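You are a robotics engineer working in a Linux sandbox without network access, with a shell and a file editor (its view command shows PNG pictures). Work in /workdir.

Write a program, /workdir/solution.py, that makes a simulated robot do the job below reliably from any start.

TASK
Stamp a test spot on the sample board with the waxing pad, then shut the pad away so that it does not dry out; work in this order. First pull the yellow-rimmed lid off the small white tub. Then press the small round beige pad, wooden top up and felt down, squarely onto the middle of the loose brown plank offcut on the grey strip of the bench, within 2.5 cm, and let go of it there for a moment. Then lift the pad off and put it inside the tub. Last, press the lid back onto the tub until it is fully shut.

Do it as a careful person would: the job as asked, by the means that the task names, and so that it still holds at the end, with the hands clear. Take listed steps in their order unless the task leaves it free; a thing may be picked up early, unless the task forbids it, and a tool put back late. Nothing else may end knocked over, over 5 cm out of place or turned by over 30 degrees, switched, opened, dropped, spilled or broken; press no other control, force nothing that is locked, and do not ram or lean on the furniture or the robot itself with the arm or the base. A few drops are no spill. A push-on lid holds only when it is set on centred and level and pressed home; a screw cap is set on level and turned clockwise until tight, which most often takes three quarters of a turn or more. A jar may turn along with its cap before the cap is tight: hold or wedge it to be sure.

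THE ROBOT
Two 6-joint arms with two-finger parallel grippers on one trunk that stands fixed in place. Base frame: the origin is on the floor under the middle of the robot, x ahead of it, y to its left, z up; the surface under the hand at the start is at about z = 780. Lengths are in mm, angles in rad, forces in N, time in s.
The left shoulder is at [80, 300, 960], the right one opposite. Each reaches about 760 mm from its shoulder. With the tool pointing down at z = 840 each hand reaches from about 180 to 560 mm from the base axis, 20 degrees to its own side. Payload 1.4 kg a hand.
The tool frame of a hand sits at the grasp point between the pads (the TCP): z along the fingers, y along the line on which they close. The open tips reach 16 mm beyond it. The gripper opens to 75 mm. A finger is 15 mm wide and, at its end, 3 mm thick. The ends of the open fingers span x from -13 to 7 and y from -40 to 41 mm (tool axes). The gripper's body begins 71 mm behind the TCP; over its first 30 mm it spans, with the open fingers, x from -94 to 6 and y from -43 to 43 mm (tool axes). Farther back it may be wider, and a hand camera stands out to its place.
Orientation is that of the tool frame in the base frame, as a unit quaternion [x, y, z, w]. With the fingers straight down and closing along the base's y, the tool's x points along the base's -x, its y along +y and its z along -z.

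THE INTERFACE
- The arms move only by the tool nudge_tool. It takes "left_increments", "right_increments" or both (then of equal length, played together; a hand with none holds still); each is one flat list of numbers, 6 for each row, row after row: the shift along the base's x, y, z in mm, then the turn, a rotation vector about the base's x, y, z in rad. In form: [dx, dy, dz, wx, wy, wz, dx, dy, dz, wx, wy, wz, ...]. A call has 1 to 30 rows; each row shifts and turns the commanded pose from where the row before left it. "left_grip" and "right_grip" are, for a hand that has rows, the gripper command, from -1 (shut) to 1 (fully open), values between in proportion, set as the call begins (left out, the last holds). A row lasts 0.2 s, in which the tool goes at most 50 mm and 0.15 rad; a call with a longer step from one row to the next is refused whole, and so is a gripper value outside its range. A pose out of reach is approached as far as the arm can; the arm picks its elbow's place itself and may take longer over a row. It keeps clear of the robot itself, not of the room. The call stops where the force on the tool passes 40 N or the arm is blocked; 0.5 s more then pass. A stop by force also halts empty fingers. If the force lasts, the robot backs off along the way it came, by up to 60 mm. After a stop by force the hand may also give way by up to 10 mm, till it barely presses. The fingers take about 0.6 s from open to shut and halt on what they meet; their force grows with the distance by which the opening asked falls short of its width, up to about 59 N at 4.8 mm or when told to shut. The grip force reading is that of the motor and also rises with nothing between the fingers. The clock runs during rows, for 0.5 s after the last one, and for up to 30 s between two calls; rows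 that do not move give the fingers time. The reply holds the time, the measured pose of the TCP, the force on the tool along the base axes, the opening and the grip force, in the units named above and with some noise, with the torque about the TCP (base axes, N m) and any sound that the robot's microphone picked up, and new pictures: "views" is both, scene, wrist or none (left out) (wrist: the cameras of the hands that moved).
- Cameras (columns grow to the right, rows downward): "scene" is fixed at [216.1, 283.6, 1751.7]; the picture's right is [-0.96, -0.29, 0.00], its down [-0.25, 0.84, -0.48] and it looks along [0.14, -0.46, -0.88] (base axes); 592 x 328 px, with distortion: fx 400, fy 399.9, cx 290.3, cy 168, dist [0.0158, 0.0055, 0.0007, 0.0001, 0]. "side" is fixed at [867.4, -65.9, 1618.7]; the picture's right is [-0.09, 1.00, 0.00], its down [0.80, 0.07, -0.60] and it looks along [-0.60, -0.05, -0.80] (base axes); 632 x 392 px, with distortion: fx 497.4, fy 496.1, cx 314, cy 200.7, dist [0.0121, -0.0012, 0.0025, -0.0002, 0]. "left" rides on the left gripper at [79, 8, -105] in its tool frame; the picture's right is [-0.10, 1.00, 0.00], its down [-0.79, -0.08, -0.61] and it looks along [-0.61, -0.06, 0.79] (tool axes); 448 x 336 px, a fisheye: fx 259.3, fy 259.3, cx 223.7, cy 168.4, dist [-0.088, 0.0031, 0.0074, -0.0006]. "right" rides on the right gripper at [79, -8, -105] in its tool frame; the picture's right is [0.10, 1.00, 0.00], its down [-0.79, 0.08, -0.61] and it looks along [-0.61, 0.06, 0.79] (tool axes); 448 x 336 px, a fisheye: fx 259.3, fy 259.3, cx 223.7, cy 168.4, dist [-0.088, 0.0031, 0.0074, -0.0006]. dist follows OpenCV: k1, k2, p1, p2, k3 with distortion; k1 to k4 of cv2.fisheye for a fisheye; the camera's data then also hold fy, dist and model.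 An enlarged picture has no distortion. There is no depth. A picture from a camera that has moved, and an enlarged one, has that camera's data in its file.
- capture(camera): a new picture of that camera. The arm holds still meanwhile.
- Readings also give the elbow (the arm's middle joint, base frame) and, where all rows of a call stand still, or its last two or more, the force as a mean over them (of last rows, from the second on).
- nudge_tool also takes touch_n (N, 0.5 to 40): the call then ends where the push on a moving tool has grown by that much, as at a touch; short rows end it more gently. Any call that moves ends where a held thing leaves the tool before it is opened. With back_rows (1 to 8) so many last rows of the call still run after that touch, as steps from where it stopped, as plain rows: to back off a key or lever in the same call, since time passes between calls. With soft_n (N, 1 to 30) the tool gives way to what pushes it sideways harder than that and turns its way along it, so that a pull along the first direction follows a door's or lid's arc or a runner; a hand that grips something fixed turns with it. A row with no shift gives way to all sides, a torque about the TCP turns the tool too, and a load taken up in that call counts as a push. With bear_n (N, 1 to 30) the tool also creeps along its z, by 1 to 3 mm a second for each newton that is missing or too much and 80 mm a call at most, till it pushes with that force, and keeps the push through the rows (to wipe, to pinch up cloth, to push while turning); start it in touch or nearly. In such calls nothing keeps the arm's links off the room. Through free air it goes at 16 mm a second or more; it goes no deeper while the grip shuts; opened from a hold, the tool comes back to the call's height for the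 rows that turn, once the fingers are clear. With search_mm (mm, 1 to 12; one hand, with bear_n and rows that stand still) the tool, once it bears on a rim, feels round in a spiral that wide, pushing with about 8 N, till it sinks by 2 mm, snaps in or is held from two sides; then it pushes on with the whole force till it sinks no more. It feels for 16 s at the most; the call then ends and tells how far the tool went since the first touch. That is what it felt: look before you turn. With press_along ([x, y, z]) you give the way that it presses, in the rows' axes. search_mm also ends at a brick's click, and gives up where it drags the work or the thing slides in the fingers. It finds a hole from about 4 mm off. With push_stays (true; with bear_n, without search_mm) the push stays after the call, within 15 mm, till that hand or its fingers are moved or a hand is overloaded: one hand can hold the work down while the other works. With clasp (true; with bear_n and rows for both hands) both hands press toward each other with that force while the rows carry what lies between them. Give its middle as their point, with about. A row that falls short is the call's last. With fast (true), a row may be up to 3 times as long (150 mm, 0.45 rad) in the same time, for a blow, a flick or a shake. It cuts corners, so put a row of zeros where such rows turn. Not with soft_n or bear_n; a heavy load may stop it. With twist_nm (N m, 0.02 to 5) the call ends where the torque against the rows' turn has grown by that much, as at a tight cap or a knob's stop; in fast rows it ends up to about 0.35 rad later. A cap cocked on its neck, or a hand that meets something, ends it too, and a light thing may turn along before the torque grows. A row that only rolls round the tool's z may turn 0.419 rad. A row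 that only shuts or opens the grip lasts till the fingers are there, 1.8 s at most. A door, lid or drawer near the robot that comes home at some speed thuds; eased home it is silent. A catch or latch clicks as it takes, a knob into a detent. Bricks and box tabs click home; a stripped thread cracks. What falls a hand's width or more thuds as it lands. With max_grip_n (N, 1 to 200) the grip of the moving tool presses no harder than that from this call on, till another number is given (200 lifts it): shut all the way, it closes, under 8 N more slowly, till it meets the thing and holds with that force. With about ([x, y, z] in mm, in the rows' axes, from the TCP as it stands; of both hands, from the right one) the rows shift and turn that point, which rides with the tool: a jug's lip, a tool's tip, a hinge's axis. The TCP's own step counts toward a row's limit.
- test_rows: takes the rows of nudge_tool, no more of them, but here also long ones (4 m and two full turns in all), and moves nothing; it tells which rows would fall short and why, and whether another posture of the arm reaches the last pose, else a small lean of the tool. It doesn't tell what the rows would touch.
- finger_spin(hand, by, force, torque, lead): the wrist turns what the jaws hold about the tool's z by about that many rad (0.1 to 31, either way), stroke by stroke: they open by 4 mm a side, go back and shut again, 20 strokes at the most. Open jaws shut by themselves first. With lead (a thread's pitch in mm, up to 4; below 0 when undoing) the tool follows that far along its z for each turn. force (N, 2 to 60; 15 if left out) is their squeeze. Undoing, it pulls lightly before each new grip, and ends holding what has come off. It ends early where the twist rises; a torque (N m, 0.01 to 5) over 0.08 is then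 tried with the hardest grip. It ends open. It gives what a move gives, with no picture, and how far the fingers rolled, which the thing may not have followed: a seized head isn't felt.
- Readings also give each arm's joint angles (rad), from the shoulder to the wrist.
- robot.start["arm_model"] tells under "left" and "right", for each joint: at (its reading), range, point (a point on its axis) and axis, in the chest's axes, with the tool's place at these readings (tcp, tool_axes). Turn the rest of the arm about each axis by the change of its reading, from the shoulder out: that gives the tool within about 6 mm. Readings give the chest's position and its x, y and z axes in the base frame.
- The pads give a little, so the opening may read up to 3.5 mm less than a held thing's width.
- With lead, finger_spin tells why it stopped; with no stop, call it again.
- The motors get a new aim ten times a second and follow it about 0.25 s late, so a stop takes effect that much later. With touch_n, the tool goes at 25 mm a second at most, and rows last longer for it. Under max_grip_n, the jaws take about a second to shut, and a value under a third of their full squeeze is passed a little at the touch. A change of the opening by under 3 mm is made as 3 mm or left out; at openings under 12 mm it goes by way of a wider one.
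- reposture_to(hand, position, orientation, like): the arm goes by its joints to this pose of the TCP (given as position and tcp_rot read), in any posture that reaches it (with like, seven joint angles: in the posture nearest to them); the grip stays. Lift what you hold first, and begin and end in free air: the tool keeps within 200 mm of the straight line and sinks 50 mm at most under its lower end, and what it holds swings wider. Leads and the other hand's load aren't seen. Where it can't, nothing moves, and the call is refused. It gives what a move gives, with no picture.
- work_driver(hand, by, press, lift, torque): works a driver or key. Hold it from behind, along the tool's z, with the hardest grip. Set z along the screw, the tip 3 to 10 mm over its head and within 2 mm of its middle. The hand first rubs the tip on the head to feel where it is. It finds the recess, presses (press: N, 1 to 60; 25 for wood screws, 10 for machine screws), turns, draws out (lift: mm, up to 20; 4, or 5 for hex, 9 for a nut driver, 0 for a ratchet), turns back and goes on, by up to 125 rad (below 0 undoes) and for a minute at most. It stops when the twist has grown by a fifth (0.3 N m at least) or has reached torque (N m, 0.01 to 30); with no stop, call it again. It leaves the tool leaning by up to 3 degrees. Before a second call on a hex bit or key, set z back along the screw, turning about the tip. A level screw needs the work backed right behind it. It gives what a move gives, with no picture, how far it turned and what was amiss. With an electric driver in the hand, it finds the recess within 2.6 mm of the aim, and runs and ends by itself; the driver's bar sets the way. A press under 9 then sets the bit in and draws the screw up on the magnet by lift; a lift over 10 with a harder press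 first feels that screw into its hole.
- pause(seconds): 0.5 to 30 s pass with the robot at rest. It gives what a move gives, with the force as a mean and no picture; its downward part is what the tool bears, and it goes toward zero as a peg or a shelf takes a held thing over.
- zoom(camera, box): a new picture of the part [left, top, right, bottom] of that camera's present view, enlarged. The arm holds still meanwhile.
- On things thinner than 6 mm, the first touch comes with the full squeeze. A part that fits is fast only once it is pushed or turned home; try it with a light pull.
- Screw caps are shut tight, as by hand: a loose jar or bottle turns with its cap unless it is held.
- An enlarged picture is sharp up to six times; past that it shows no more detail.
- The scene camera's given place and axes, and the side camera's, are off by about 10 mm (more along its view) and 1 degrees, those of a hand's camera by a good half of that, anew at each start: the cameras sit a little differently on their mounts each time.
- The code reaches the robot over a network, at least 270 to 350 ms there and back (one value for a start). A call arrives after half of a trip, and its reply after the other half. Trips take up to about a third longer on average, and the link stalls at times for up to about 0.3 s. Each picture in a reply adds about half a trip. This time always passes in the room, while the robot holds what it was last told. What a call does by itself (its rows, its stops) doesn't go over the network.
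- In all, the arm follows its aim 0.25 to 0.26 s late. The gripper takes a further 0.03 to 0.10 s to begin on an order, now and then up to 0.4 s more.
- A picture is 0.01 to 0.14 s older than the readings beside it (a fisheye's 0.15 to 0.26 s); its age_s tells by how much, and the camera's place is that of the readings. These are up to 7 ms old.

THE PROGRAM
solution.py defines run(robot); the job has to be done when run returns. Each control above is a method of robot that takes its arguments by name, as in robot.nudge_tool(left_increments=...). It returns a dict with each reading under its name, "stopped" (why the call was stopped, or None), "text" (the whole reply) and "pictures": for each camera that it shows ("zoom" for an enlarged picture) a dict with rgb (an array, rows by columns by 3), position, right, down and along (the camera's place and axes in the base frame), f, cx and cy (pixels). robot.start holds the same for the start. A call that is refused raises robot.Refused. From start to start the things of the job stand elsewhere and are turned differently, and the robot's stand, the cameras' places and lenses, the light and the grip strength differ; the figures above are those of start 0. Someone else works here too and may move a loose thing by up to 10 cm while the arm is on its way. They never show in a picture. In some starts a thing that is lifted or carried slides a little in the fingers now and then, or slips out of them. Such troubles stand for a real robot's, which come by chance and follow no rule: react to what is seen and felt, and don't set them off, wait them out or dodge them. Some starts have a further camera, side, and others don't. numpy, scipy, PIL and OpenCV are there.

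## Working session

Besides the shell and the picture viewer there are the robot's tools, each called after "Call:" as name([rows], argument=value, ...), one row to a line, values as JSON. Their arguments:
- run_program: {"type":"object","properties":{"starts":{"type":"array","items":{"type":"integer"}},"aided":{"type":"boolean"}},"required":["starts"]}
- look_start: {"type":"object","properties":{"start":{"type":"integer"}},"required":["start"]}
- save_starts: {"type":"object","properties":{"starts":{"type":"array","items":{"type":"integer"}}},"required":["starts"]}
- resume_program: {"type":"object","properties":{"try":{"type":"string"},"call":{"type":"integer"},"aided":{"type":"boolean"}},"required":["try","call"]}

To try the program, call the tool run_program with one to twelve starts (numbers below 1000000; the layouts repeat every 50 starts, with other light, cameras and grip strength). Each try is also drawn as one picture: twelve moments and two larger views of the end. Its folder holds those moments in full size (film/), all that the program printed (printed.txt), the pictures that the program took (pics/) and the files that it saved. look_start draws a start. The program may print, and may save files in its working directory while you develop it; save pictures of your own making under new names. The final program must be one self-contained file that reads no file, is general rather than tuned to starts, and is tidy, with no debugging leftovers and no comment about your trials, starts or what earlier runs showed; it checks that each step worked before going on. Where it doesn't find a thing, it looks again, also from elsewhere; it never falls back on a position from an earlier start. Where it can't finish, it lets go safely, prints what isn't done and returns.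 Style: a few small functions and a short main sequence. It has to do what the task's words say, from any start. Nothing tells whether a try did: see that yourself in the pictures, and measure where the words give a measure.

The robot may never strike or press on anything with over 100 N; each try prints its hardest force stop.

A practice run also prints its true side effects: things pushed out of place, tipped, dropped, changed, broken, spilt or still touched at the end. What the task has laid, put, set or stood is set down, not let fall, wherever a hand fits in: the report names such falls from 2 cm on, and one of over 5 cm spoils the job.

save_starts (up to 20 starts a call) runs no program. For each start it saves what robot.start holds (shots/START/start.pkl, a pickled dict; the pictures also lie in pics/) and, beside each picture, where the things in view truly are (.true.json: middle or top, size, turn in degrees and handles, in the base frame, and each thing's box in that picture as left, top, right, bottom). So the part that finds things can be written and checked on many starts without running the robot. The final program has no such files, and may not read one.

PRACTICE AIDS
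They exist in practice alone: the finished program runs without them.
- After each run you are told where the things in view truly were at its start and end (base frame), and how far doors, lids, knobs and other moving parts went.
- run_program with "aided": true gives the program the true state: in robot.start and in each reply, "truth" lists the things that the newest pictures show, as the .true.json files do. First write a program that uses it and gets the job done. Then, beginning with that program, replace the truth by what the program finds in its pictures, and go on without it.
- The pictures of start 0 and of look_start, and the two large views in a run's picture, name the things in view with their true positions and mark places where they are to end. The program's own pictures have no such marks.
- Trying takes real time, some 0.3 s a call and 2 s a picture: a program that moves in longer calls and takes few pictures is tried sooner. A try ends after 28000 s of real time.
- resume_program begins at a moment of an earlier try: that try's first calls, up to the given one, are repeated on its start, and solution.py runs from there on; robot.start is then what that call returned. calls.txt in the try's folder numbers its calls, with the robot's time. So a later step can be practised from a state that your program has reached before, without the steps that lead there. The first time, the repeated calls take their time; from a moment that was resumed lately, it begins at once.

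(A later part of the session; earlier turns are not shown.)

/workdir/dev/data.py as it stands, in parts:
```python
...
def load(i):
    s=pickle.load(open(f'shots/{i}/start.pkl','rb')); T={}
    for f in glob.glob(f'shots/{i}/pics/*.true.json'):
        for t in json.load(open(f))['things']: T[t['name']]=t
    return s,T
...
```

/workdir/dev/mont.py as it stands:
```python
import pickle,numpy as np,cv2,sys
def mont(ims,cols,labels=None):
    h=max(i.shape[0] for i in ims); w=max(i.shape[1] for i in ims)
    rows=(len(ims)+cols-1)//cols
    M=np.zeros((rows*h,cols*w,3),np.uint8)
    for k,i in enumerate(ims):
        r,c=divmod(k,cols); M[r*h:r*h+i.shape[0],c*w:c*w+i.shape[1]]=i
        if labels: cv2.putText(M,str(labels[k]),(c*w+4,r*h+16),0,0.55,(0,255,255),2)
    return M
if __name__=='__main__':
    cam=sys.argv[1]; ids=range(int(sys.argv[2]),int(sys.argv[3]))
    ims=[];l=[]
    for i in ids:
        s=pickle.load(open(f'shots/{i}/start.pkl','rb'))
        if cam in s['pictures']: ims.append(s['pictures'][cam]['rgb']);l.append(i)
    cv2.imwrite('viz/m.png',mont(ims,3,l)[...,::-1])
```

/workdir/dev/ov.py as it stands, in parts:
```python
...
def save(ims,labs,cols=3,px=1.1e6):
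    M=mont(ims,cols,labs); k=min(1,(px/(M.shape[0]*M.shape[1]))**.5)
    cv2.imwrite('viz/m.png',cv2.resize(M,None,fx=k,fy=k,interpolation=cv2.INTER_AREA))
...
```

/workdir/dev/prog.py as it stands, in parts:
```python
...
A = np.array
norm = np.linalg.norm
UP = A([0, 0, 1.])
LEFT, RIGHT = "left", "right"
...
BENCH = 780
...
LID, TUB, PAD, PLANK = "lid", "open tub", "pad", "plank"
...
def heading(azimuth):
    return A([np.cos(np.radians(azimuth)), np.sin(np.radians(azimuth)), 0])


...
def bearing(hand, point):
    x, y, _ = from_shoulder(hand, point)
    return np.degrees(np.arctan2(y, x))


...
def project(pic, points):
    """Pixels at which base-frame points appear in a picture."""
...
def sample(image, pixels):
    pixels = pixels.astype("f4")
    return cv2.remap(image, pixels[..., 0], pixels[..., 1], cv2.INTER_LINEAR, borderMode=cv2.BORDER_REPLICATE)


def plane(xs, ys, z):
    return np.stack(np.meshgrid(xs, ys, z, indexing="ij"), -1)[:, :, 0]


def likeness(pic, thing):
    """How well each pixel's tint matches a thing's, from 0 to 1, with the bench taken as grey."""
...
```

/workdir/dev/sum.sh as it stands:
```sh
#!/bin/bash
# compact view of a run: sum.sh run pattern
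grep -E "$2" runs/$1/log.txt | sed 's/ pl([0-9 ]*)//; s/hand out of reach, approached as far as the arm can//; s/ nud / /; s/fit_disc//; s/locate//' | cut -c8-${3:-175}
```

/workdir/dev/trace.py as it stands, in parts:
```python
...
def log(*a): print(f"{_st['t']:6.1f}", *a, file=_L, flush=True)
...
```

```bash
cd /workdir; sed -n 138,146p runs/030_start10/calls.txt | cut -c1-400; grep -h "short by" runs/0[23]*/log.txt | sed 's/.*!! //' | cut -c1-200 | sort | uniq -c | sort -rn | head -20; dev/sum.sh 030_start10 'lay_lid' 200 | tail -8
```

```text
138 214.8 s nudge_tool
139 218.4 s nudge_tool
140 219.7 s nudge_tool
141 220.9 s nudge_tool
142 223.6 s nudge_tool
143 226.2 s nudge_tool
144 227.6 s nudge_tool
145 227.9 s capture
146 229.2 s nudge_tool
      9 ["right hand out of reach, approached as far as the arm can: row 2 (row 2: the arm can't take that pose from this posture; short by "]
      4 ['right hand out of reach, approached as far as the arm can: row 2 (row 2: joint 4 at its end (1 is at the shoulder); short by 24.0 ']
      4 ['right hand out of reach, approached as far as the arm can: row 2 (row 2: joint 4 at its end (1 is at the shoulder); short by 23.0 ']
      4 ['right hand out of reach, approached as far as the arm can: row 2 (row 2: joint 4 at its end (1 is at the shoulder); short by 11.0 ']
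      3 ['right hand out of reach, approached as far as the arm can: row 3 (row 3: joint 4 at its end (1 is at the shoulder); short by 17.0 ']
      3 ['right hand out of reach, approached as far as the arm can: row 2 (row 2: joint 4 at its end (1 is at the shoulder); short by 33.0 ']
      3 ['right hand out of reach, approached as far as the arm can: row 2 (row 2: joint 4 at its end (1 is at the shoulder); short by 32.0 ']
      3 ['right hand out of reach, approached as far as the arm can: row 2 (row 2: joint 4 at its end (1 is at the shoulder); short by 21.0 ']
      3 ['right hand out of reach, approached as far as the arm can: row 2 (row 2: joint 4 at its end (1 is at the shoulder); short by 12.0 ']
      3 ['right hand out of reach, approached as far as the arm can: row 1 (row 1: joint 4 at its end (1 is at the shoulder); short by 11.0 ']
      2 ['right hand out of reach, approached as far as the arm can: row 3 (row 3: joint 4 at its end (1 is at the shoulder); short by 9.0 m']
      2 ['right hand out of reach, approached as far as the arm can: row 3 (row 3: joint 4 at its end (1 is at the shoulder); short by 8.0 m']
      2 ['right hand out of reach, approached as far as the arm can: row 3 (row 3: joint 4 at its end (1 is at the shoulder); short by 18.0 ']
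      2 ['right hand out of reach, approached as far as the arm can: row 3 (row 3: joint 4 at its end (1 is at the shoulder); short by 15.0 ']
      2 ['right hand out of reach, approached as far as the arm can: row 3 (row 3: joint 4 at its end (1 is at the shoulder); short by 12.0 ']
      2 ['right hand out of reach, approached as far as the arm can: row 2 (row 2: joint 4 at its end (1 is at the shoulder); short by 26.0 ']
      2 ['right hand out of reach, approached as far as the arm can: row 2 (row 2: joint 4 at its end (1 is at the shoulder); short by 22.0 ']
      2 ['right hand out of reach, approached as far as the arm can: row 2 (row 2: joint 4 at its end (1 is at the shoulder); short by 20.0 ']
      2 ['right hand out of reach, approached as far as the arm can: row 2 (row 2: joint 4 at its end (1 is at the shoulder); short by 19.0 ']
      2 ['right hand out of reach, approached as far as the arm can: row 12 (row 12: joint 4 at its end (1 is at the shoulder); short by 5.0']
133 lay_lid:445 r(404 -264 900) F(-3 0 2) o8 | tub(425 -225 825)0 lid(1 6 22)13 pad(432 -239 800)0
   see lay_lid:446  lid (425 -197 892) fit 0.37  err (-1 22 2)
135 lay_lid:445 r(403 -264 890) F(-3 3 2) o8 | tub(425 -225 825)0 lid(0 6 11)13 pad(432 -239 800)0
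   see lay_lid:446  lid (424 -196 882) fit 0.37  err (-1 23 3)
137 lay_lid:450 r(403 -264 889) F(-2 1 3) o8 | tub(425 -225 825)0 lid(0 7 11)13 pad(432 -239 800)0
138 lay_lid:451 r(404 -264 886) F(-0 -2 1) o24 | tub(425 -225 825)0 lid(0 6 6)7 pad(432 -239 800)0
139 lay_lid:452 r(386 -314 883) F(-2 4 2) o24 | tub(425 -225 825)0 lid(1 5 5)6 pad(432 -239 800)0
140 lay_lid:453 r(381 -321 892) F(0 0 -3) o24 | tub(425 -225 825)0 lid(1 5 5)6 pad(432 -239 800)0 !! ['right : row 2 (row 2: joint 4 at its end (1 is at the shoulder); short by 19.0 ']
```

```bash
cd /workdir; dev/sum.sh 030_start14 'lay_lid|TROUBLE|let_go|pull_lid' 200 | head -40; dev/sum.sh 030_start0 'stow_pad|TROUBLE' 200 | head -20
```

```text
43 pull_lid:421 l(540 -172 914) F(2 -1 -0) o75 | tub(541 -231 825)0 lid(2 -1 35)3 pad(433 -26 796)0
44 pull_lid:422 l(534 -140 902) F(10 -6 -4) o75 | tub(541 -231 825)0 lid(2 -1 35)3 pad(433 -26 796)0
45 pull_lid:423 l(535 -141 959) F(7 -3 -3) o75 | tub(541 -231 825)0 lid(2 -1 35)3 pad(433 -26 796)0
46 pull_lid:423 l(574 158 972) F(-6 -2 -2) o75 | tub(541 -231 825)0 lid(2 -1 35)3 pad(433 -26 796)0
47 pull_lid:423 l(475 387 991) F(1 0 -1) o75 | tub(541 -231 825)0 lid(2 -1 35)3 pad(433 -26 796)0
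48 pull_lid:423 l(306 500 1010) F(3 2 1) o75 | tub(541 -231 825)0 lid(2 -1 35)3 pad(433 -26 796)0
49 pull_lid:429 r(480 -423 904) F(0 1 0) o9 | tub(541 -231 825)0 lid(-13 -158 32)3 pad(433 -26 796)0
50 pull_lid:429 r(479 -424 908) F(1 0 -2) o9 | tub(541 -231 825)0 lid(-13 -160 35)3 pad(433 -26 796)0
   see lay_lid:435  open tub (528 -242 849) fit 0.63  err (-13 -11 24)
   see lay_lid:443  lid (523 -397 901) fit 0.19  err (-6 -4 -6)
TROUBLE lay_lid:443 the lid is not to be seen
   see lay_lid:435  open tub (528 -242 849) fit 0.64  err (-13 -11 24)
   see lay_lid:443  lid (523 -397 901) fit 0.19  err (-6 -4 -6)
TROUBLE lay_lid:443 the lid is not to be seen
   see lay_lid:435  open tub (522 -231 849) fit 0.35  err (-19 -0 24)
TROUBLE lay_lid:435 the open tub is not to be seen
115 lay_lid:435 l(329 372 1031) F(-0 2 -2) o65 | tub(541 -231 825)0 lid(-12 -162 39)4 pad(553 -243 800)0
116 lay_lid:435 l(297 259 1055) F(0 0 -1) o65 | tub(541 -231 825)0 lid(-12 -162 39)4 pad(553 -243 800)0
117 lay_lid:435 l(228 184 1077) F(0 1 -3) o65 | tub(541 -231 825)0 lid(-12 -162 39)4 pad(553 -243 800)0
   see lay_lid:435  open tub (260 220 849) fit 0.40  err (-281 451 24)
TROUBLE lay_lid:435 the open tub is not to be seen
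   see lay_lid:435  open tub (528 -242 849) fit 0.63  err (-13 -11 24)
   see lay_lid:443  lid (523 -397 901) fit 0.19  err (-6 -4 -6)
TROUBLE lay_lid:443 the lid is not to be seen
121 let_go:580 l(228 184 1078) F(1 0 -1) o75 | tub(541 -231 825)0 lid(-12 -162 39)4 pad(553 -243 800)0
122 let_go:583 l(292 258 1055) F(-3 -1 -3) o75 | tub(541 -231 825)0 lid(-12 -162 39)4 pad(553 -243 800)0
123 let_go:583 l(324 368 1031) F(-3 0 -3) o75 | tub(541 -231 825)0 lid(-12 -162 39)4 pad(553 -243 800)0
124 let_go:583 l(297 495 1010) F(-4 -2 -4) o75 | tub(541 -231 825)0 lid(-12 -162 39)4 pad(553 -243 800)0
125 let_go:577 r(481 -426 956) F(-2 1 2) o8 | tub(541 -231 825)0 lid(-12 -163 84)4 pad(553 -243 800)0
126 let_go:578 r(504 -278 938) F(-4 2 2) o8 | tub(541 -231 825)0 lid(-1 -2 66)4 pad(553 -243 800)0
127 let_go:579 r(509 -278 881) F(-3 0 1) o8 | tub(541 -231 825)0 lid(4 -1 9)4 pad(553 -243 800)0
128 let_go:579 r(509 -278 881) F(0 -1 2) o8 | tub(541 -231 825)0 lid(4 -1 9)4 pad(553 -243 800)0
129 let_go:580 r(510 -278 889) F(0 -1 6) o30 | tub(541 -231 825)0 lid(4 -1 8)9 pad(553 -243 800)0
130 let_go:582 r(484 -311 877) F(3 1 -3) o30 | tub(541 -231 825)0 lid(3 -1 4)3 pad(552 -243 800)0
131 let_go:583 r(484 -313 955) F(3 -1 -3) o30 | tub(541 -231 825)0 lid(3 -1 4)3 pad(552 -243 800)0
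132 let_go:583 r(403 -428 980) F(2 -0 -2) o30 | tub(541 -231 825)0 lid(3 -1 4)3 pad(552 -243 800)0
133 let_go:583 r(303 -501 1008) F(2 -2 1) o30 | tub(541 -231 825)0 lid(3 -1 4)3 pad(552 -243 800)0
TROUBLE pick_pad:516 the pad is no longer where it was
   see stow_pad:550  open tub (455 -290 849) fit 0.38  err (-3 -32 24)
TROUBLE stow_pad:550 the open tub is not to be seen
   see stow_pad:550  open tub (455 -291 849) fit 0.37  err (-3 -33 24)
TROUBLE stow_pad:550 the open tub is not to be seen
   see stow_pad:550  open tub (454 -253 849) fit 0.44  err (-4 5 24)
TROUBLE stow_pad:550 the open tub is not to be seen
108 stow_pad:550 l(328 372 1033) F(1 2 -0) o75 | tub(458 -258 825)0 lid(-11 -161 35)8 pad(494 34 811)0
109 stow_pad:550 l(296 259 1055) F(1 2 -0) o75 | tub(458 -258 825)0 lid(-11 -161 35)8 pad(494 34 811)0
110 stow_pad:550 l(226 184 1078) F(-2 -1 -1) o75 | tub(458 -258 825)0 lid(-11 -161 35)8 pad(494 34 811)0
   see stow_pad:550  open tub (201 121 849) fit 0.54  err (-257 379 24)
112 stow_pad:551 l(226 184 1078) F(-1 0 -2) o75 | tub(458 -258 825)0 lid(-11 -161 35)8 pad(494 34 811)0
   see stow_pad:551  pad (488 26 796) fit 0.65  err (-6 -8 -15)
   see stow_pad:551  pad (471 36 811) fit 0.64  err (-23 2 -0)
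126 stow_pad:557 l(492 43 906) F(-0 -1 -2) o54 | tub(458 -258 825)0 lid(-11 -161 36)9 pad(489 37 906)2
127 stow_pad:558 l(211 140 934) F(2 -1 1) o54 | tub(458 -258 825)0 lid(-11 -161 36)9 pad(209 134 936)2
129 stow_pad:560 l(222 124 900) F(0 2 1) o54 | tub(458 -258 825)0 lid(-11 -161 36)9 pad(220 118 902)0
131 stow_pad:562 l(224 123 869) F(0 0 1) o54 | tub(458 -258 825)0 lid(-11 -161 36)9 pad(221 117 871)0
132 stow_pad:563 l(223 124 817) F(-0 -0 1) o54 | tub(458 -258 825)0 lid(-11 -161 36)9 pad(221 117 818)0
133 stow_pad:564 l(223 124 816) F(-1 1 2) o65 | tub(458 -258 825)0 lid(-11 -161 36)9 pad(374 167 18)4 !! ['heard: thud']
```

```bash
cd /workdir; cat > solution.py <<'E'
import numpy as np
def run(robot):
    def mv(st,n,tag):
        r=robot.nudge_tool(right_increments=(list(np.array(st,float)/n))*n+[0]*12)
        print(tag,r['right_position'],r['stopped'],[l for l in r['text'].split('\n') if 'reach' in l])
    print(robot.start['right_position'])
    mv([0,0,200,0,0,0],10,'up200')
    mv([0,0,-60,0,0,0],4,'down60')
    mv([0,0,200,0,0,0],20,'up200')
    mv([0,0,-60,0,0,0],4,'down60')
    mv([0,0,0,0,-.9,0],10,'pitch')
    mv([500,0,0,0,0,0],25,'out500')
    mv([-60,0,0,0,0,0],4,'back60')
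    mv([-60,0,0,0,0,0],4,'back60')
    mv([200,0,0,0,0,0],5,'out200')
    mv([-60,0,0,0,0,0],4,'back60')
    mv([80,0,0,0,0,0],20,'out80')
    mv([-60,0,0,0,0,0],4,'back60')
E
```

```text
(no output)
```

Call:
run_program(starts=[0], aided=true)

```text
start 0: the program ran to its end; ended at 32 s after 12 calls; force stops 0; side effects: none; picture: runs/031_start0/film.png
truly, at the start (base frame, mm): wood filler tub middle [458.0, -253.0, 825.0], turned 24.0 degrees; felt wax pad middle [331.0, 47.0, 796.0], turned -165.0 degrees; plank offcut middle [488.0, 38.0, 787.0], turned -172.0 degrees; lid middle [458.0, -253.0, 868.0], turned 24.0 degrees; floor wax tin middle [420.0, 480.0, 794.0], turned 90.0 degrees; rubber mallet middle [690.0, 170.0, 827.0], turned 98.0 degrees; moisture meter middle [445.0, -600.0, 791.0], turned 180.0 degrees; spray bottle middle [700.0, 470.0, 933.0], turned -100.0 degrees; spray bottle trigger middle [706.0, 506.0, 1023.0], turned to -0.0 degrees (shut 0.0, open 20.0); tape measure middle [665.0, -50.0, 831.0], turned 120.0 degrees; masking tape middle [830.0, 370.0, 810.0], turned 90.0 degrees
truly, at the end (base frame, mm): wood filler tub middle [458.0, -253.0, 825.0], turned 24.0 degrees; felt wax pad middle [331.0, 47.0, 796.0], turned -165.0 degrees; plank offcut middle [488.0, 38.0, 787.0], turned -172.0 degrees; floor wax tin middle [420.0, 480.0, 794.0], turned 90.0 degrees; tapping block middle [770.0, -188.0, 813.0], turned 38.0 degrees; lid middle [458.0, -253.0, 868.0], turned 24.0 degrees; tape measure middle [665.0, -50.0, 831.0], turned 120.0 degrees; rubber mallet middle [690.0, 170.0, 827.0], turned 98.0 degrees; underlay scrap middle [884.0, -384.0, 799.0], turned 90.0 degrees; pull bar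 middle [890.0, -165.0, 810.0], turned 67.0 degrees; spray bottle middle [700.0, 470.0, 933.0], turned -100.0 degrees; rag middle [940.0, -547.0, 804.0], its own corners [[958.0, -657.0, 802.0], [982.0, -435.0, 801.0], [892.0, -437.0, 802.0], [873.0, -551.0, 798.0]], 66% lying open; spray bottle trigger middle [706.0, 506.0, 1023.0], turned to -0.0 degrees (shut 0.0, open 20.0); moisture meter middle [445.0, -600.0, 791.0], turned 180.0 degrees; try square middle [883.0, -566.0, 803.0], turned 83.0 degrees; sponge middle [825.0, 50.0, 814.0]
truly, parts that move: spray bottle trigger turns from 0 (shut) to 20 (open) degrees: -0 at the start, -0 to -0 on the way, -0 at the end
[306.4, -299.8, 884.3]
up200 [305.1, -299.7, 1032.8] None ['right hand out of reach, approached as far as the arm can: row 8 (row 8: joint 4 at its end (1 is at the shoulder); short by 11.0 mm and 0.0 rad)']
down60 [306.0, -299.8, 973.3] None []
up200 [305.6, -299.7, 1034.5] None ['right hand out of reach, approached as far as the arm can: row 7 (row 7: joint 4 at its end (1 is at the shoulder); short by 9.0 mm and 0.0 rad)']
down60 [307.3, -299.7, 973.3] None []
pitch [306.6, -300.2, 975.2] None []
out500 [720.3, -298.3, 977.7] None ['right hand out of reach, approached as far as the arm can: row 21 (row 21: the arm is stretched; short by 6.0 mm and 0.0 rad)']
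back60 [660.2, -298.6, 963.3] None []
back60 [601.3, -298.9, 969.4] None []
out200 [718.8, -299.0, 976.4] None ['right hand out of reach, approached as far as the arm can: row 4 (row 4: the arm is stretched; short by 42.0 mm and 0.0 rad)']
back60 [658.6, -299.3, 963.4] None []
out80 [721.1, -299.5, 978.5] None ['right hand out of reach, approached as far as the arm can: row 17 (row 17: the arm is stretched; short by 5.0 mm and 0.0 rad)']
back60 [659.9, -299.8, 962.2] None []
```

```bash
cd /workdir; cat dev/ov.py | head -40; python3 - <<'E'
import pickle
for r in ('030_start0','030_start14'):
    S=pickle.load(open(f'runs/{r}/shots.pkl','rb'))
    print([(s['n'],s['thing'][:4],s['pic']['rgb'].shape[1]) for s in S if s['f']!='fit_disc'])
E
for r in runs/030*; do echo $r; grep "short by\|out of reach" $r/log.txt | awk '{print $3}' | sort | uniq -c | tr '\n' ' '; echo; done
```

```text
import sys,pickle; sys.path.insert(0,'dev')
import prog; from prog import *
from mont import mont
def overlay(p,th,g,m):
    im=cv2.cvtColor(np.ascontiguousarray(p['rgb']),cv2.COLOR_RGB2BGR); lk=likeness(p,th)
    cs,_=cv2.findContours((lk>.3).astype('u1'),cv2.RETR_LIST,cv2.CHAIN_APPROX_NONE); cv2.drawContours(im,cs,-1,(255,0,255),1)
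    r,h=SIZE[th]; ring=A([heading(a) for a in range(0,360,10)])
    for c,col in((g,(255,128,0)),(m,(0,255,0))):
        if c is not None:
            for z in(-h/2,h/2):
                for u in project(p,c+ring*r+UP*z): cv2.circle(im,(int(round(u[0])),int(round(u[1]))),1,col,-1)
    return im
def save(ims,labs,cols=3,px=1.1e6):
    M=mont(ims,cols,labs); k=min(1,(px/(M.shape[0]*M.shape[1]))**.5)
    cv2.imwrite('viz/m.png',cv2.resize(M,None,fx=k,fy=k,interpolation=cv2.INTER_AREA))
if __name__=='__main__':
    ims=[];labs=[]
    for r in('018_start1','020_start28'):
        for s in pickle.load(open(f'runs/{r}/shots.pkl','rb')):
            for c,p in s['r']['pictures'].items():
                if c in SIDE and s['tag'] in('prepinch','prepad'):
                    th,n=(LID,'lid') if s['tag'] in('prepinch','prepress') else (PAD,'felt wax pad')
                    g=A(s['T'][n]['centre']); ims.append(overlay(p,th,g,fit_disc(p,th,g))); labs.append(s['tag']+c)
    save(ims,labs)
[(8, 'lid', 592), (51, 'plan', 592), (52, 'pad', 592), (67, 'plan', 592), (68, 'pad', 592), (97, 'pad', 592), (97, 'pad', 592), (98, 'plan', 592), (99, 'open', 592), (102, 'open', 592), (105, 'open', 632), (111, 'open', 448), (113, 'pad', 448), (113, 'pad', 448), (128, 'open', 448), (130, 'open', 448), (142, 'open', 448), (144, 'pad', 448), (145, 'open', 592), (146, 'open', 592), (147, 'open', 632), (149, 'open', 448), (151, 'lid', 448), (152, 'open', 592)]
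[(8, 'lid', 592), (51, 'plan', 592), (52, 'pad', 592), (79, 'pad', 592), (79, 'pad', 592), (80, 'plan', 592), (81, 'open', 592), (82, 'pad', 592), (82, 'pad', 592), (96, 'open', 448), (99, 'open', 448), (108, 'open', 592), (109, 'pad', 592), (110, 'open', 592), (111, 'lid', 592), (112, 'open', 592), (113, 'lid', 592), (114, 'open', 632), (118, 'open', 448), (119, 'open', 592), (120, 'lid', 592)]
runs/030_start0

runs/030_start10
      1 centre_lid:458       1 lay_lid:453       1 lift_lid:404 
runs/030_start11

runs/030_start14

runs/030_start2
      1 stow_pad:564 
runs/030_start28

runs/030_start8
      1 centre_lid:458       1 lay_lid:453 
runs/030_start9
```

```bash
cd /workdir; cat > dev/ov4.py <<'E'
import sys,pickle; sys.path.insert(0,'dev')
from ov import *
# usage: ov4.py cols run:n,..  crop round the true place of the thing, with likeness beside it
ims=[];labs=[]
N={LID:'lid',TUB:'wood filler tub',PAD:'felt wax pad',PLANK:'plank offcut'}
for a in sys.argv[2:]:
    r,ns=a.split(':'); S=pickle.load(open(f'runs/{r}/shots.pkl','rb'))
    for n in ns.split(','):
        s=[s for s in S if s['n']==int(n)][0]; p=s['pic']
        u=project(p,A(s['T'][N[s['thing']]]['centre'],float)).astype(int)
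        im=cv2.cvtColor(np.ascontiguousarray(p['rgb']),cv2.COLOR_RGB2BGR); lk=cv2.cvtColor((likeness(p,s['thing'])*255).astype('u1'),cv2.COLOR_GRAY2BGR)
        for x in (im,lk):
            x=cv2.copyMakeBorder(x,70,70,70,70,0)[u[1]:u[1]+140,u[0]:u[0]+140]
            ims.append(cv2.resize(x,None,fx=2,fy=2,interpolation=cv2.INTER_CUBIC)); labs.append(f"{r[-4:]} {n}")
save(ims,labs,int(sys.argv[1]))
E
python3 dev/ov4.py 4 030_start0:99,105 030_start14:111,114
```

```text
(no output)
```

View /workdir/viz/m.png

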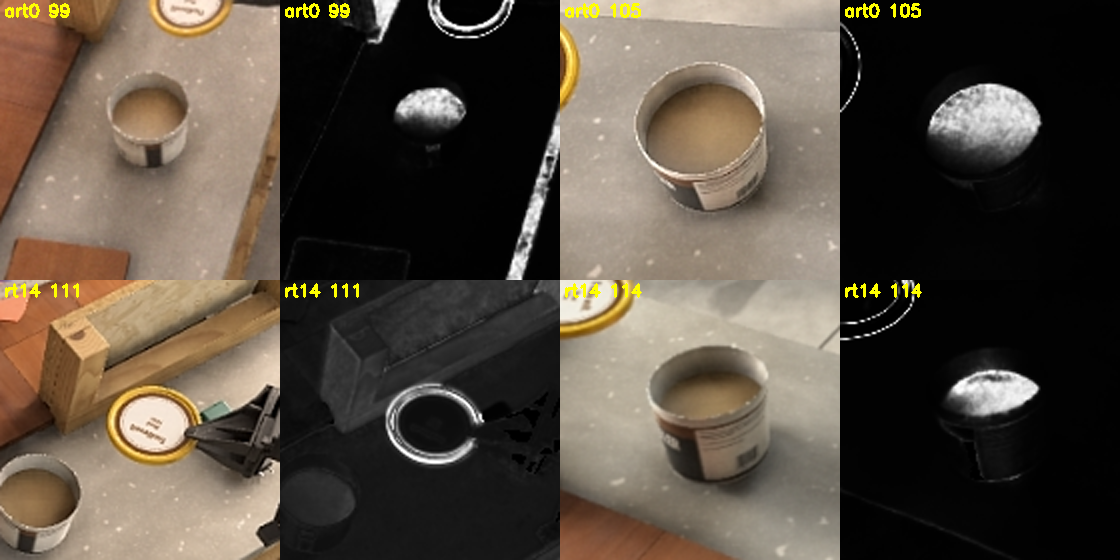

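```bash
cd /workdir; cat > dev/pk.py <<'E'
import sys,pickle,glob; sys.path.insert(0,'dev')
from ov import *
ims=[];labs=[]
for r in sys.argv[2:]:
    S=pickle.load(open(f'runs/{r}/shots.pkl','rb'))
    for s in [s for s in S if s['f']=='peek'][:2]:
        p=s['pic']; im=cv2.cvtColor(np.ascontiguousarray(p['rgb']),cv2.COLOR_RGB2BGR)
        c=A(s['T']['wood filler tub']['centre'],float); c[2]=869
        for u in project(p,c+55*A([heading(a) for a in range(0,360,10)])): cv2.circle(im,(int(round(u[0])),int(round(u[1]))),1,(0,255,0),-1)
        ims.append(im); labs.append(f"{r[-4:]} {s['n']}")
save(ims,labs,int(sys.argv[1]))
E
python3 dev/pk.py 4 030_start2 030_start8 030_start10 030_start28
```

```text
(no output)
```

View /workdir/viz/m.png

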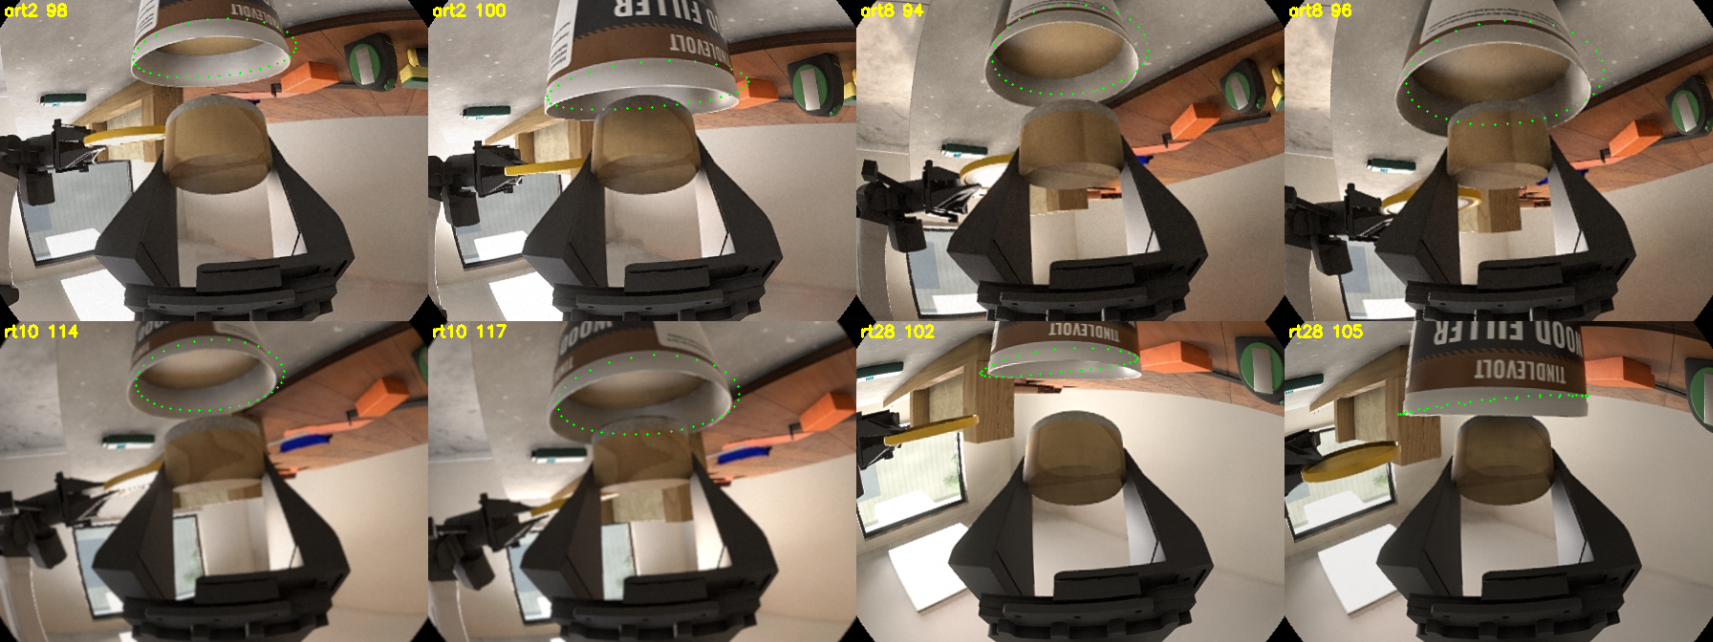

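```bash
cd /workdir; python3 - <<'E'
import pickle,glob,collections
for d in sorted(glob.glob('runs/*/shots.pkl')):
    try: S=pickle.load(open(d,'rb'))
    except Exception as e: continue
    if not S or 'thing' not in S[0]: continue
    c=collections.Counter((s['f'][:3],s['pic']['rgb'].shape[1]) for s in S if s['thing']=='open tub')
    print(d[5:-10],dict(c),end='; ')
E
cat dev/data.py; ls shots | tr '\n' ' '
```

```text
023_start2 {}; 023_start3 {('loc', 592): 8}; 023_start4 {('loc', 592): 6}; 024_start2 {('loc', 592): 4}; 024_start3 {('loc', 592): 4}; 024_start4 {('loc', 592): 4}; 024_start5 {('loc', 592): 4}; 025_start0 {}; 025_start1 {('loc', 592): 5}; 025_start10 {('loc', 592): 4}; 025_start11 {}; 025_start12 {('loc', 592): 4}; 025_start14 {}; 025_start2 {('loc', 592): 4}; 025_start28 {('loc', 592): 6}; 025_start6 {('loc', 592): 8}; 025_start7 {('loc', 592): 6}; 025_start8 {('loc', 592): 7}; 025_start9 {}; 027_start1 {('loc', 592): 12}; 027_start28 {('loc', 592): 10}; 027_start6 {('loc', 592): 6}; 027_start7 {('loc', 592): 10}; 028_start28 {('loc', 592): 8}; 028_start6 {('loc', 592): 10}; 028_start7 {('loc', 592): 14}; 028_start9 {('loc', 592): 4}; 030_start0 {('loc', 592): 5, ('loc', 632): 2, ('loc', 448): 3, ('pee', 448): 2}; 030_start10 {('loc', 592): 4, ('pee', 448): 2}; 030_start11 {('loc', 592): 3, ('pee', 448): 2}; 030_start14 {('loc', 592): 5, ('pee', 448): 2, ('loc', 632): 1, ('loc', 448): 1}; 030_start2 {('loc', 592): 3, ('pee', 448): 2}; 030_start28 {('loc', 592): 3, ('pee', 448): 2}; 030_start8 {('loc', 592): 3, ('pee', 448): 2}; 030_start9 {('loc', 592): 3, ('pee', 448): 2}; import pickle,json,glob,numpy as np,cv2
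A=np.array
def load(i):
    s=pickle.load(open(f'shots/{i}/start.pkl','rb')); T={}
    for f in glob.glob(f'shots/{i}/pics/*.true.json'):
        for t in json.load(open(f))['things']: T[t['name']]=t
    return s,T
def project(p,P):
    P=np.asarray(P,float); d=P-p['position']
    X=np.stack([d@A(p['right']),d@A(p['down']),d@A(p['along'])],-1); x,y=X[...,0]/X[...,2],X[...,1]/X[...,2]
    k=p.get('dist')
    if k is not None and p.get('model')=='fisheye':
        r=np.hypot(X[...,0],X[...,1])+1e-9; th=np.arctan2(r,X[...,2]); s=th*(1+k[0]*th**2+k[1]*th**4+k[2]*th**6+k[3]*th**8)/r; x,y=X[...,0]*s,X[...,1]*s
    elif k is not None:
        r2=x*x+y*y; s=1+k[0]*r2+k[1]*r2**2+k[4]*r2**3
        x,y=x*s+2*k[2]*x*y+k[3]*(r2+2*x*x),y*s+k[2]*(r2+2*y*y)+2*k[3]*x*y
    return np.stack([p['cx']+p['f']*x,p['cy']+p.get('fy',p['f'])*y],-1)
def top(p,z,x0,x1,y0,y1,mm=2):
    X,Y=np.meshgrid(np.arange(x1,x0,-mm),np.arange(y1,y0,-mm),indexing='ij')
    uv=project(p,np.stack([X,Y,np.full(X.shape,z)],-1)).astype('f4')
    return cv2.remap(np.ascontiguousarray(p['rgb']),uv[...,0],uv[...,1],cv2.INTER_LINEAR)
0 1 10 100 101 102 103 104 105 106 107 108 109 11 12 13 14 15 16 17 18 19 2 20 21 22 23 24 25 26 27 28 29 3 4 5 50 51 52 53 54 55 56 57 58 59 6 60 61 62 63 64 65 66 67 68 69 7 70 71 72 73 74 75 76 77 78 79 8 9 
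```

```bash
cd /workdir; cat > dev/tubdata.py <<'E'
import sys,pickle,glob; sys.path.insert(0,'dev')
from prog import *
def data(pat='runs/0[2-9]*/shots.pkl',per=2):
    out=[]
    for d in sorted(glob.glob(pat)):
        try: S=pickle.load(open(d,'rb'))
        except Exception: continue
        if not S or 'thing' not in S[0]: continue
        first=[s for s in S if s['thing']==LID and s['f']=='locate'][:1]
        if not first or not first[0]['T']: continue
        f=first[0]; err=f['res'][0]-A(f['T']['lid']['centre']); seen=set(); n=0
        for s in S:
            if s['thing']==TUB and s['n'] not in seen:
                seen.add(s['n']); w=s['pic']['rgb'].shape[1]; T=s['T']['wood filler tub']
                if T.get('tilt',0)>3: continue
                if w==592:
                    n+=1
                    if n>per: continue
                out.append(dict(run=d[5:-10],n=s['n'],pic=s['pic'],true=A(T['centre'],float),err=err,w=w,f=s['f'],s=s))
    return out
if __name__=='__main__':
    done=set()
    for o in data():
        k=(o['run'].split('_')[1],o['w'])
        if o['w']==448 or k in done: continue
        done.add(k); pic=o['pic']
        light=np.log(cv2.GaussianBlur(pic["rgb"].astype("f4"), (0, 0), .6) + 4); tint=light[...,:2]-light[...,1:]
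        bench = sample(np.dstack([tint, light[..., 1]]), project(pic, plane(np.arange(380, 600, 5), np.arange(-400, 500, 5), BENCH)))
        grey = np.median(bench[(np.abs(bench[..., :2] - [.06, .08]) < .16).all(-1) & (bench[..., 2] > 4.2), :2],0)
        c=o['true']+(o['err'] if o['w']==592 else 0); c[2]=849
        P=plane(np.arange(-28,29,2)+c[0],np.arange(-28,29,2)+c[1],849); t=sample(tint,project(pic,P)).reshape(-1,2)-grey
        print(k,np.percentile(t[:,0],[10,50,90]).round(2),np.percentile(t[:,1],[10,50,90]).round(2))
E
python3 dev/tubdata.py
```

```text
('start3', 592) [0.14 0.15 0.17] [0.26 0.28 0.29]
('start4', 592) [0.16 0.17 0.19] [0.28 0.3  0.32]
('start2', 592) [0.14 0.15 0.16] [0.28 0.3  0.31]
('start5', 592) [0.14 0.15 0.16] [0.28 0.29 0.31]
('start1', 592) [0.13 0.15 0.16] [0.26 0.27 0.29]
('start10', 592) [0.12 0.17 0.18] [0.21 0.28 0.3 ]
('start12', 592) [0.14 0.15 0.17] [0.27 0.29 0.31]
('start28', 592) [0.15 0.16 0.18] [0.28 0.3  0.31]
('start6', 592) [0.13 0.14 0.16] [0.27 0.29 0.31]
('start7', 592) [0.15 0.16 0.16] [0.29 0.3  0.32]
('start8', 592) [0.17 0.18 0.2 ] [0.31 0.32 0.33]
('start9', 592) [0.14 0.15 0.16] [0.29 0.3  0.33]
('start0', 592) [0.09 0.14 0.19] [0.12 0.22 0.3 ]
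('start0', 632) [0.12 0.14 0.2 ] [0.16 0.24 0.3 ]
('start11', 592) [0.15 0.15 0.16] [0.3  0.31 0.33]
('start14', 592) [0.14 0.16 0.17] [0.25 0.27 0.3 ]
('start14', 632) [0.1  0.14 0.17] [0.1  0.23 0.29]
```

```bash
cd /workdir; cat > dev/tubfit.py <<'E'
import sys; sys.path.insert(0,'dev')
from tubdata import *
from ov import save
PAR=dict(c=.02,sm=.8,side=45,r=54.5,taper=.055,base=0)
def edges(pic):
    light=np.log(cv2.GaussianBlur(pic['rgb'].astype('f4'),(0,0),.6)+8)
    sq=((cv2.Sobel(light,-1,1,0)+1j*cv2.Sobel(light,-1,0,1))**2).mean(-1)/64
    sq=cv2.GaussianBlur(np.dstack([sq.real,sq.imag]),(0,0),PAR['sm'])
    m=norm(sq,axis=2,keepdims=True)**.5
    return (sq/(m*(m+PAR['c'])+1e-9)).astype('f4')
def lines_(eye):
    radius=PAR['r']
    toward, half = np.degrees([np.arctan2(eye[1], eye[0]), np.arccos(min(.9, radius / norm(eye[:2])))])
    near, far = (radius * A([heading(toward + a) for a in np.linspace(start, half, 20)]) for start in (-half, 360 - half))
    d=np.linspace(3,PAR['side'],11)[:,None]
    L=[near,far]+[e*(1-d*PAR['taper']/radius)-d*UP for e in (near[0],near[-1])]
    if PAR['base']: L.append(near*(1-89*PAR['taper']/radius)-89*UP)
    return L
def fit(pic,guess,sz):
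    E=edges(pic); fits,chance=np.zeros((1,6)),np.random.default_rng(0)
    for spread in .65**np.arange(10):
        middle=guess+fits[-1,:3]; lines=lines_(pic['position']-middle)
        points = np.vstack([(line[1:] + line[:-1]) / 2 for line in lines])
        out = np.vstack([np.diff(project(pic, middle + line), axis=0) for line in lines]) @ [[0, -1], [1, 0]]
        out /= norm(out, axis=1, keepdims=True)
        two=np.c_[out[:,0]**2-out[:,1]**2,2*out[:,0]*out[:,1]]
        fits = np.repeat(fits, 1500 // len(fits), 0) + spread * chance.normal(size=(1500, 6)) * [20, 20, sz, .04*(sz>0), .04*(sz>0), 0]
        pixels = project(pic, guess + fits[:, None, :3] + points + np.cross(fits[:, None, 3:], points))
        contrast=(sample(E,pixels)*two).sum(-1).mean(1)
        fits = fits[(contrast - norm(fits / [200, 200, 120, .55, .55, 1], axis=1) ** 2).argsort()[-15:]]
    return guess+fits[:,:3].mean(0),contrast.max(),fits.mean(0)
def draw(pic,m,f,crop):
    im=cv2.cvtColor(np.ascontiguousarray(pic['rgb']),cv2.COLOR_RGB2BGR); P=np.vstack(lines_(pic['position']-m)); U=project(pic,m+P+np.cross(f[3:],P))
    if crop:
        u=project(pic,m).astype(int); im=cv2.resize(cv2.copyMakeBorder(im,50,50,50,50,0)[u[1]:u[1]+100,u[0]:u[0]+100],None,fx=3,fy=3,interpolation=cv2.INTER_CUBIC); U=(U-u+50+.5)*3-.5
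    for u in U: cv2.circle(im,(int(round(u[0])),int(round(u[1]))),1,(0,255,0),-1)
    return im
if __name__=='__main__':
    for a in sys.argv[1:]: k,v=a.split('='); PAR[k]=float(v)
    np.set_printoptions(precision=1,suppress=True)
    rng=np.random.default_rng(1); E=[];F=[];ims=[];labs=[];G=[]
    for o in data(per=1):
        if o['w']!=592: continue
        c=o['true']+o['err']; c[2]=869
        m,s,f=fit(o['pic'],c+np.r_[rng.normal(size=2)*10,0],0); E.append((m-c)[:2]); F.append(s)
        G.append(fit(o['pic'],c+[0,130,0],0)[1])
        if norm(E[-1])>4 or len(ims)<3: ims.append(draw(o['pic'],m,f,1)); labs.append(f"{o['run']} {E[-1]}")
    E=A(E); print(len(E),'mean',E.mean(0),'sd',E.std(0),'max',norm(E-E.mean(0),axis=1).max().round(1),'fit',np.round(np.percentile(F,[0,50,100]),2).tolist(),'false',np.round(np.percentile(G,[50,100]),2).tolist())
    save(ims[:8],labs[:8],4)
E
python3 dev/tubfit.py; python3 dev/tubfit.py c=.04; python3 dev/tubfit.py base=1 side=85;  python3 dev/tubfit.py sm=.5 base=1 side=85
```

```text
30 mean [-0.9 -0.5] sd [1.  1.8] max 4.5 fit [0.72, 0.84, 0.89] false [0.28, 0.39]
30 mean [-0.5 -0.2] sd [0.9 1.6] max 4.2 fit [0.61, 0.76, 0.81] false [0.22, 0.37]
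30 mean [-0.1 -1. ] sd [1.  1.9] max 4.8 fit [0.67, 0.8, 0.84] false [0.23, 0.43]
30 mean [ 0.2 -0.9] sd [1.1 1.9] max 4.2 fit [0.62, 0.79, 0.83] false [0.23, 0.42]
```

View /workdir/viz/m.png

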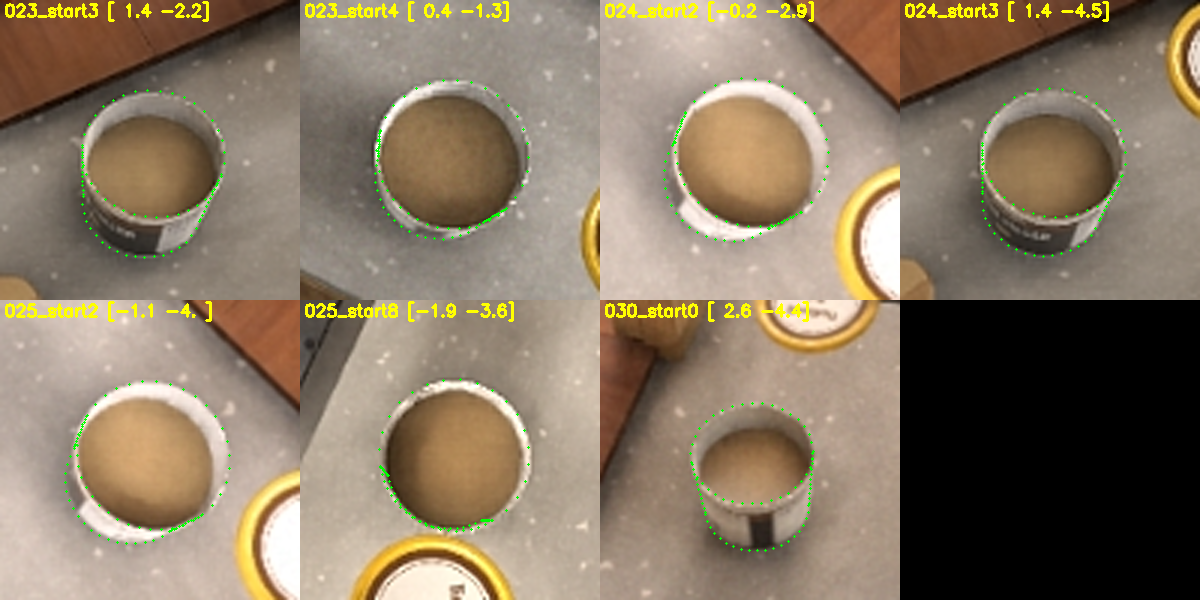

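```bash
cd /workdir; cat > dev/tubfit2.py <<'E'
from tubfit import *
PAR['c']=.04
for a in sys.argv[1:]: k,v=a.split('='); PAR[k]=float(v)
np.set_printoptions(precision=0,suppress=True)
rng=np.random.default_rng(1); ims=[];labs=[]
for o in data(per=1):
    if o['f']!='peek': continue
    s=o['s']; P,R=s['args']; pad=A(s['T']['felt wax pad']['centre']); c=o['true'].copy(); c[2]=869
    way=heading(bearing(LEFT,P)); B=A([way,np.cross(UP,way),UP])
    res=[fit(o['pic'],P+c-pad+rng.normal(size=3)*[10,10,5],12) for _ in range(3)]
    print(o['run'],o['n'],'pitch',int(np.degrees(np.arccos(-R.apply(UP)[2]))),'true',B@(c-pad),*[f"{B@(m-P-(c-pad))} {q:.2f}" for m,q,f in res])
    ims.append(draw(o['pic'],res[0][0],res[0][2],0)); labs.append(f"{o['run']} {o['n']}")
save(ims[2:],labs[2:],5,1.3e6)
E
python3 dev/tubfit2.py
```

```text
030_start0 128 pitch 23 true [456. -89. -67.] [ 20.   3. -10.] 0.24 [17.  3. -9.] 0.24 [19.  3. -9.] 0.24
030_start0 130 pitch 21 true [438. -80. -33.] [-20.  18. -22.] 0.30 [-14.  13. -27.] 0.33 [-19.  17. -22.] 0.30
030_start10 114 pitch 47 true [ 24.  -3. -55.] [  5.  -3. -13.] 0.59 [  5.  -3. -13.] 0.59 [  5.  -3. -13.] 0.59
030_start10 117 pitch 45 true [ -2.   3. -24.] [  4.  -2. -12.] 0.53 [  4.  -2. -12.] 0.53 [  4.  -2. -12.] 0.53
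030_start11 110 pitch 33 true [ 24.   7. -57.] [-1. -2. -8.] 0.66 [-1. -2. -8.] 0.66 [-1. -2. -8.] 0.66
030_start11 112 pitch 31 true [ -1.  12. -25.] [-0. -1. -6.] 0.63 [-1. -1. -6.] 0.63 [-0. -1. -6.] 0.63
030_start14 96 pitch 64 true [ 39. -10. -56.] [ 4.  3. -6.] 0.65 [ 4.  3. -6.] 0.65 [ 4.  3. -6.] 0.65
030_start14 99 pitch 64 true [ 11.  -4. -24.] [ 3.  1. -7.] 0.66 [ 3.  1. -7.] 0.66 [ 3.  1. -7.] 0.66
030_start2 98 pitch 57 true [ 33.  -2. -56.] [-1.  1. -6.] 0.71 [-1.  1. -6.] 0.71 [-1.  1. -6.] 0.71
030_start2 100 pitch 56 true [  8.  -1. -24.] [  5.  -0. -22.] 0.52 [ 0.  0. -7.] 0.57 [ 0.  0. -7.] 0.57
030_start28 102 pitch 71 true [ 44.  -9. -57.] [ 10.   7. -18.] 0.61 [ 10.   7. -17.] 0.61 [ 7.  6. -5.] 0.70
030_start28 105 pitch 72 true [ 16.  -6. -30.] [ 15.   6. -19.] 0.78 [ 15.   6. -18.] 0.78 [ 31.  -1. -20.] 0.74
030_start8 94 pitch 41 true [ 16.  -3. -60.] [ 3.  0. -8.] 0.63 [ 2.  0. -7.] 0.63 [ 2.  0. -8.] 0.62
030_start8 96 pitch 40 true [ -6.  -1. -23.] [ 0.  1. -8.] 0.57 [ 10.   0. -40.] 0.59 [ 0.  1. -8.] 0.57
030_start9 94 pitch 51 true [ 27.   0. -61.] [ 0.  0. -8.] 0.72 [ 0.  0. -8.] 0.72 [ 0.  0. -8.] 0.72
030_start9 96 pitch 50 true [  4.   4. -25.] [ 1. -0. -8.] 0.66 [ 2. -0. -8.] 0.66 [ 2. -0. -8.] 0.66
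```

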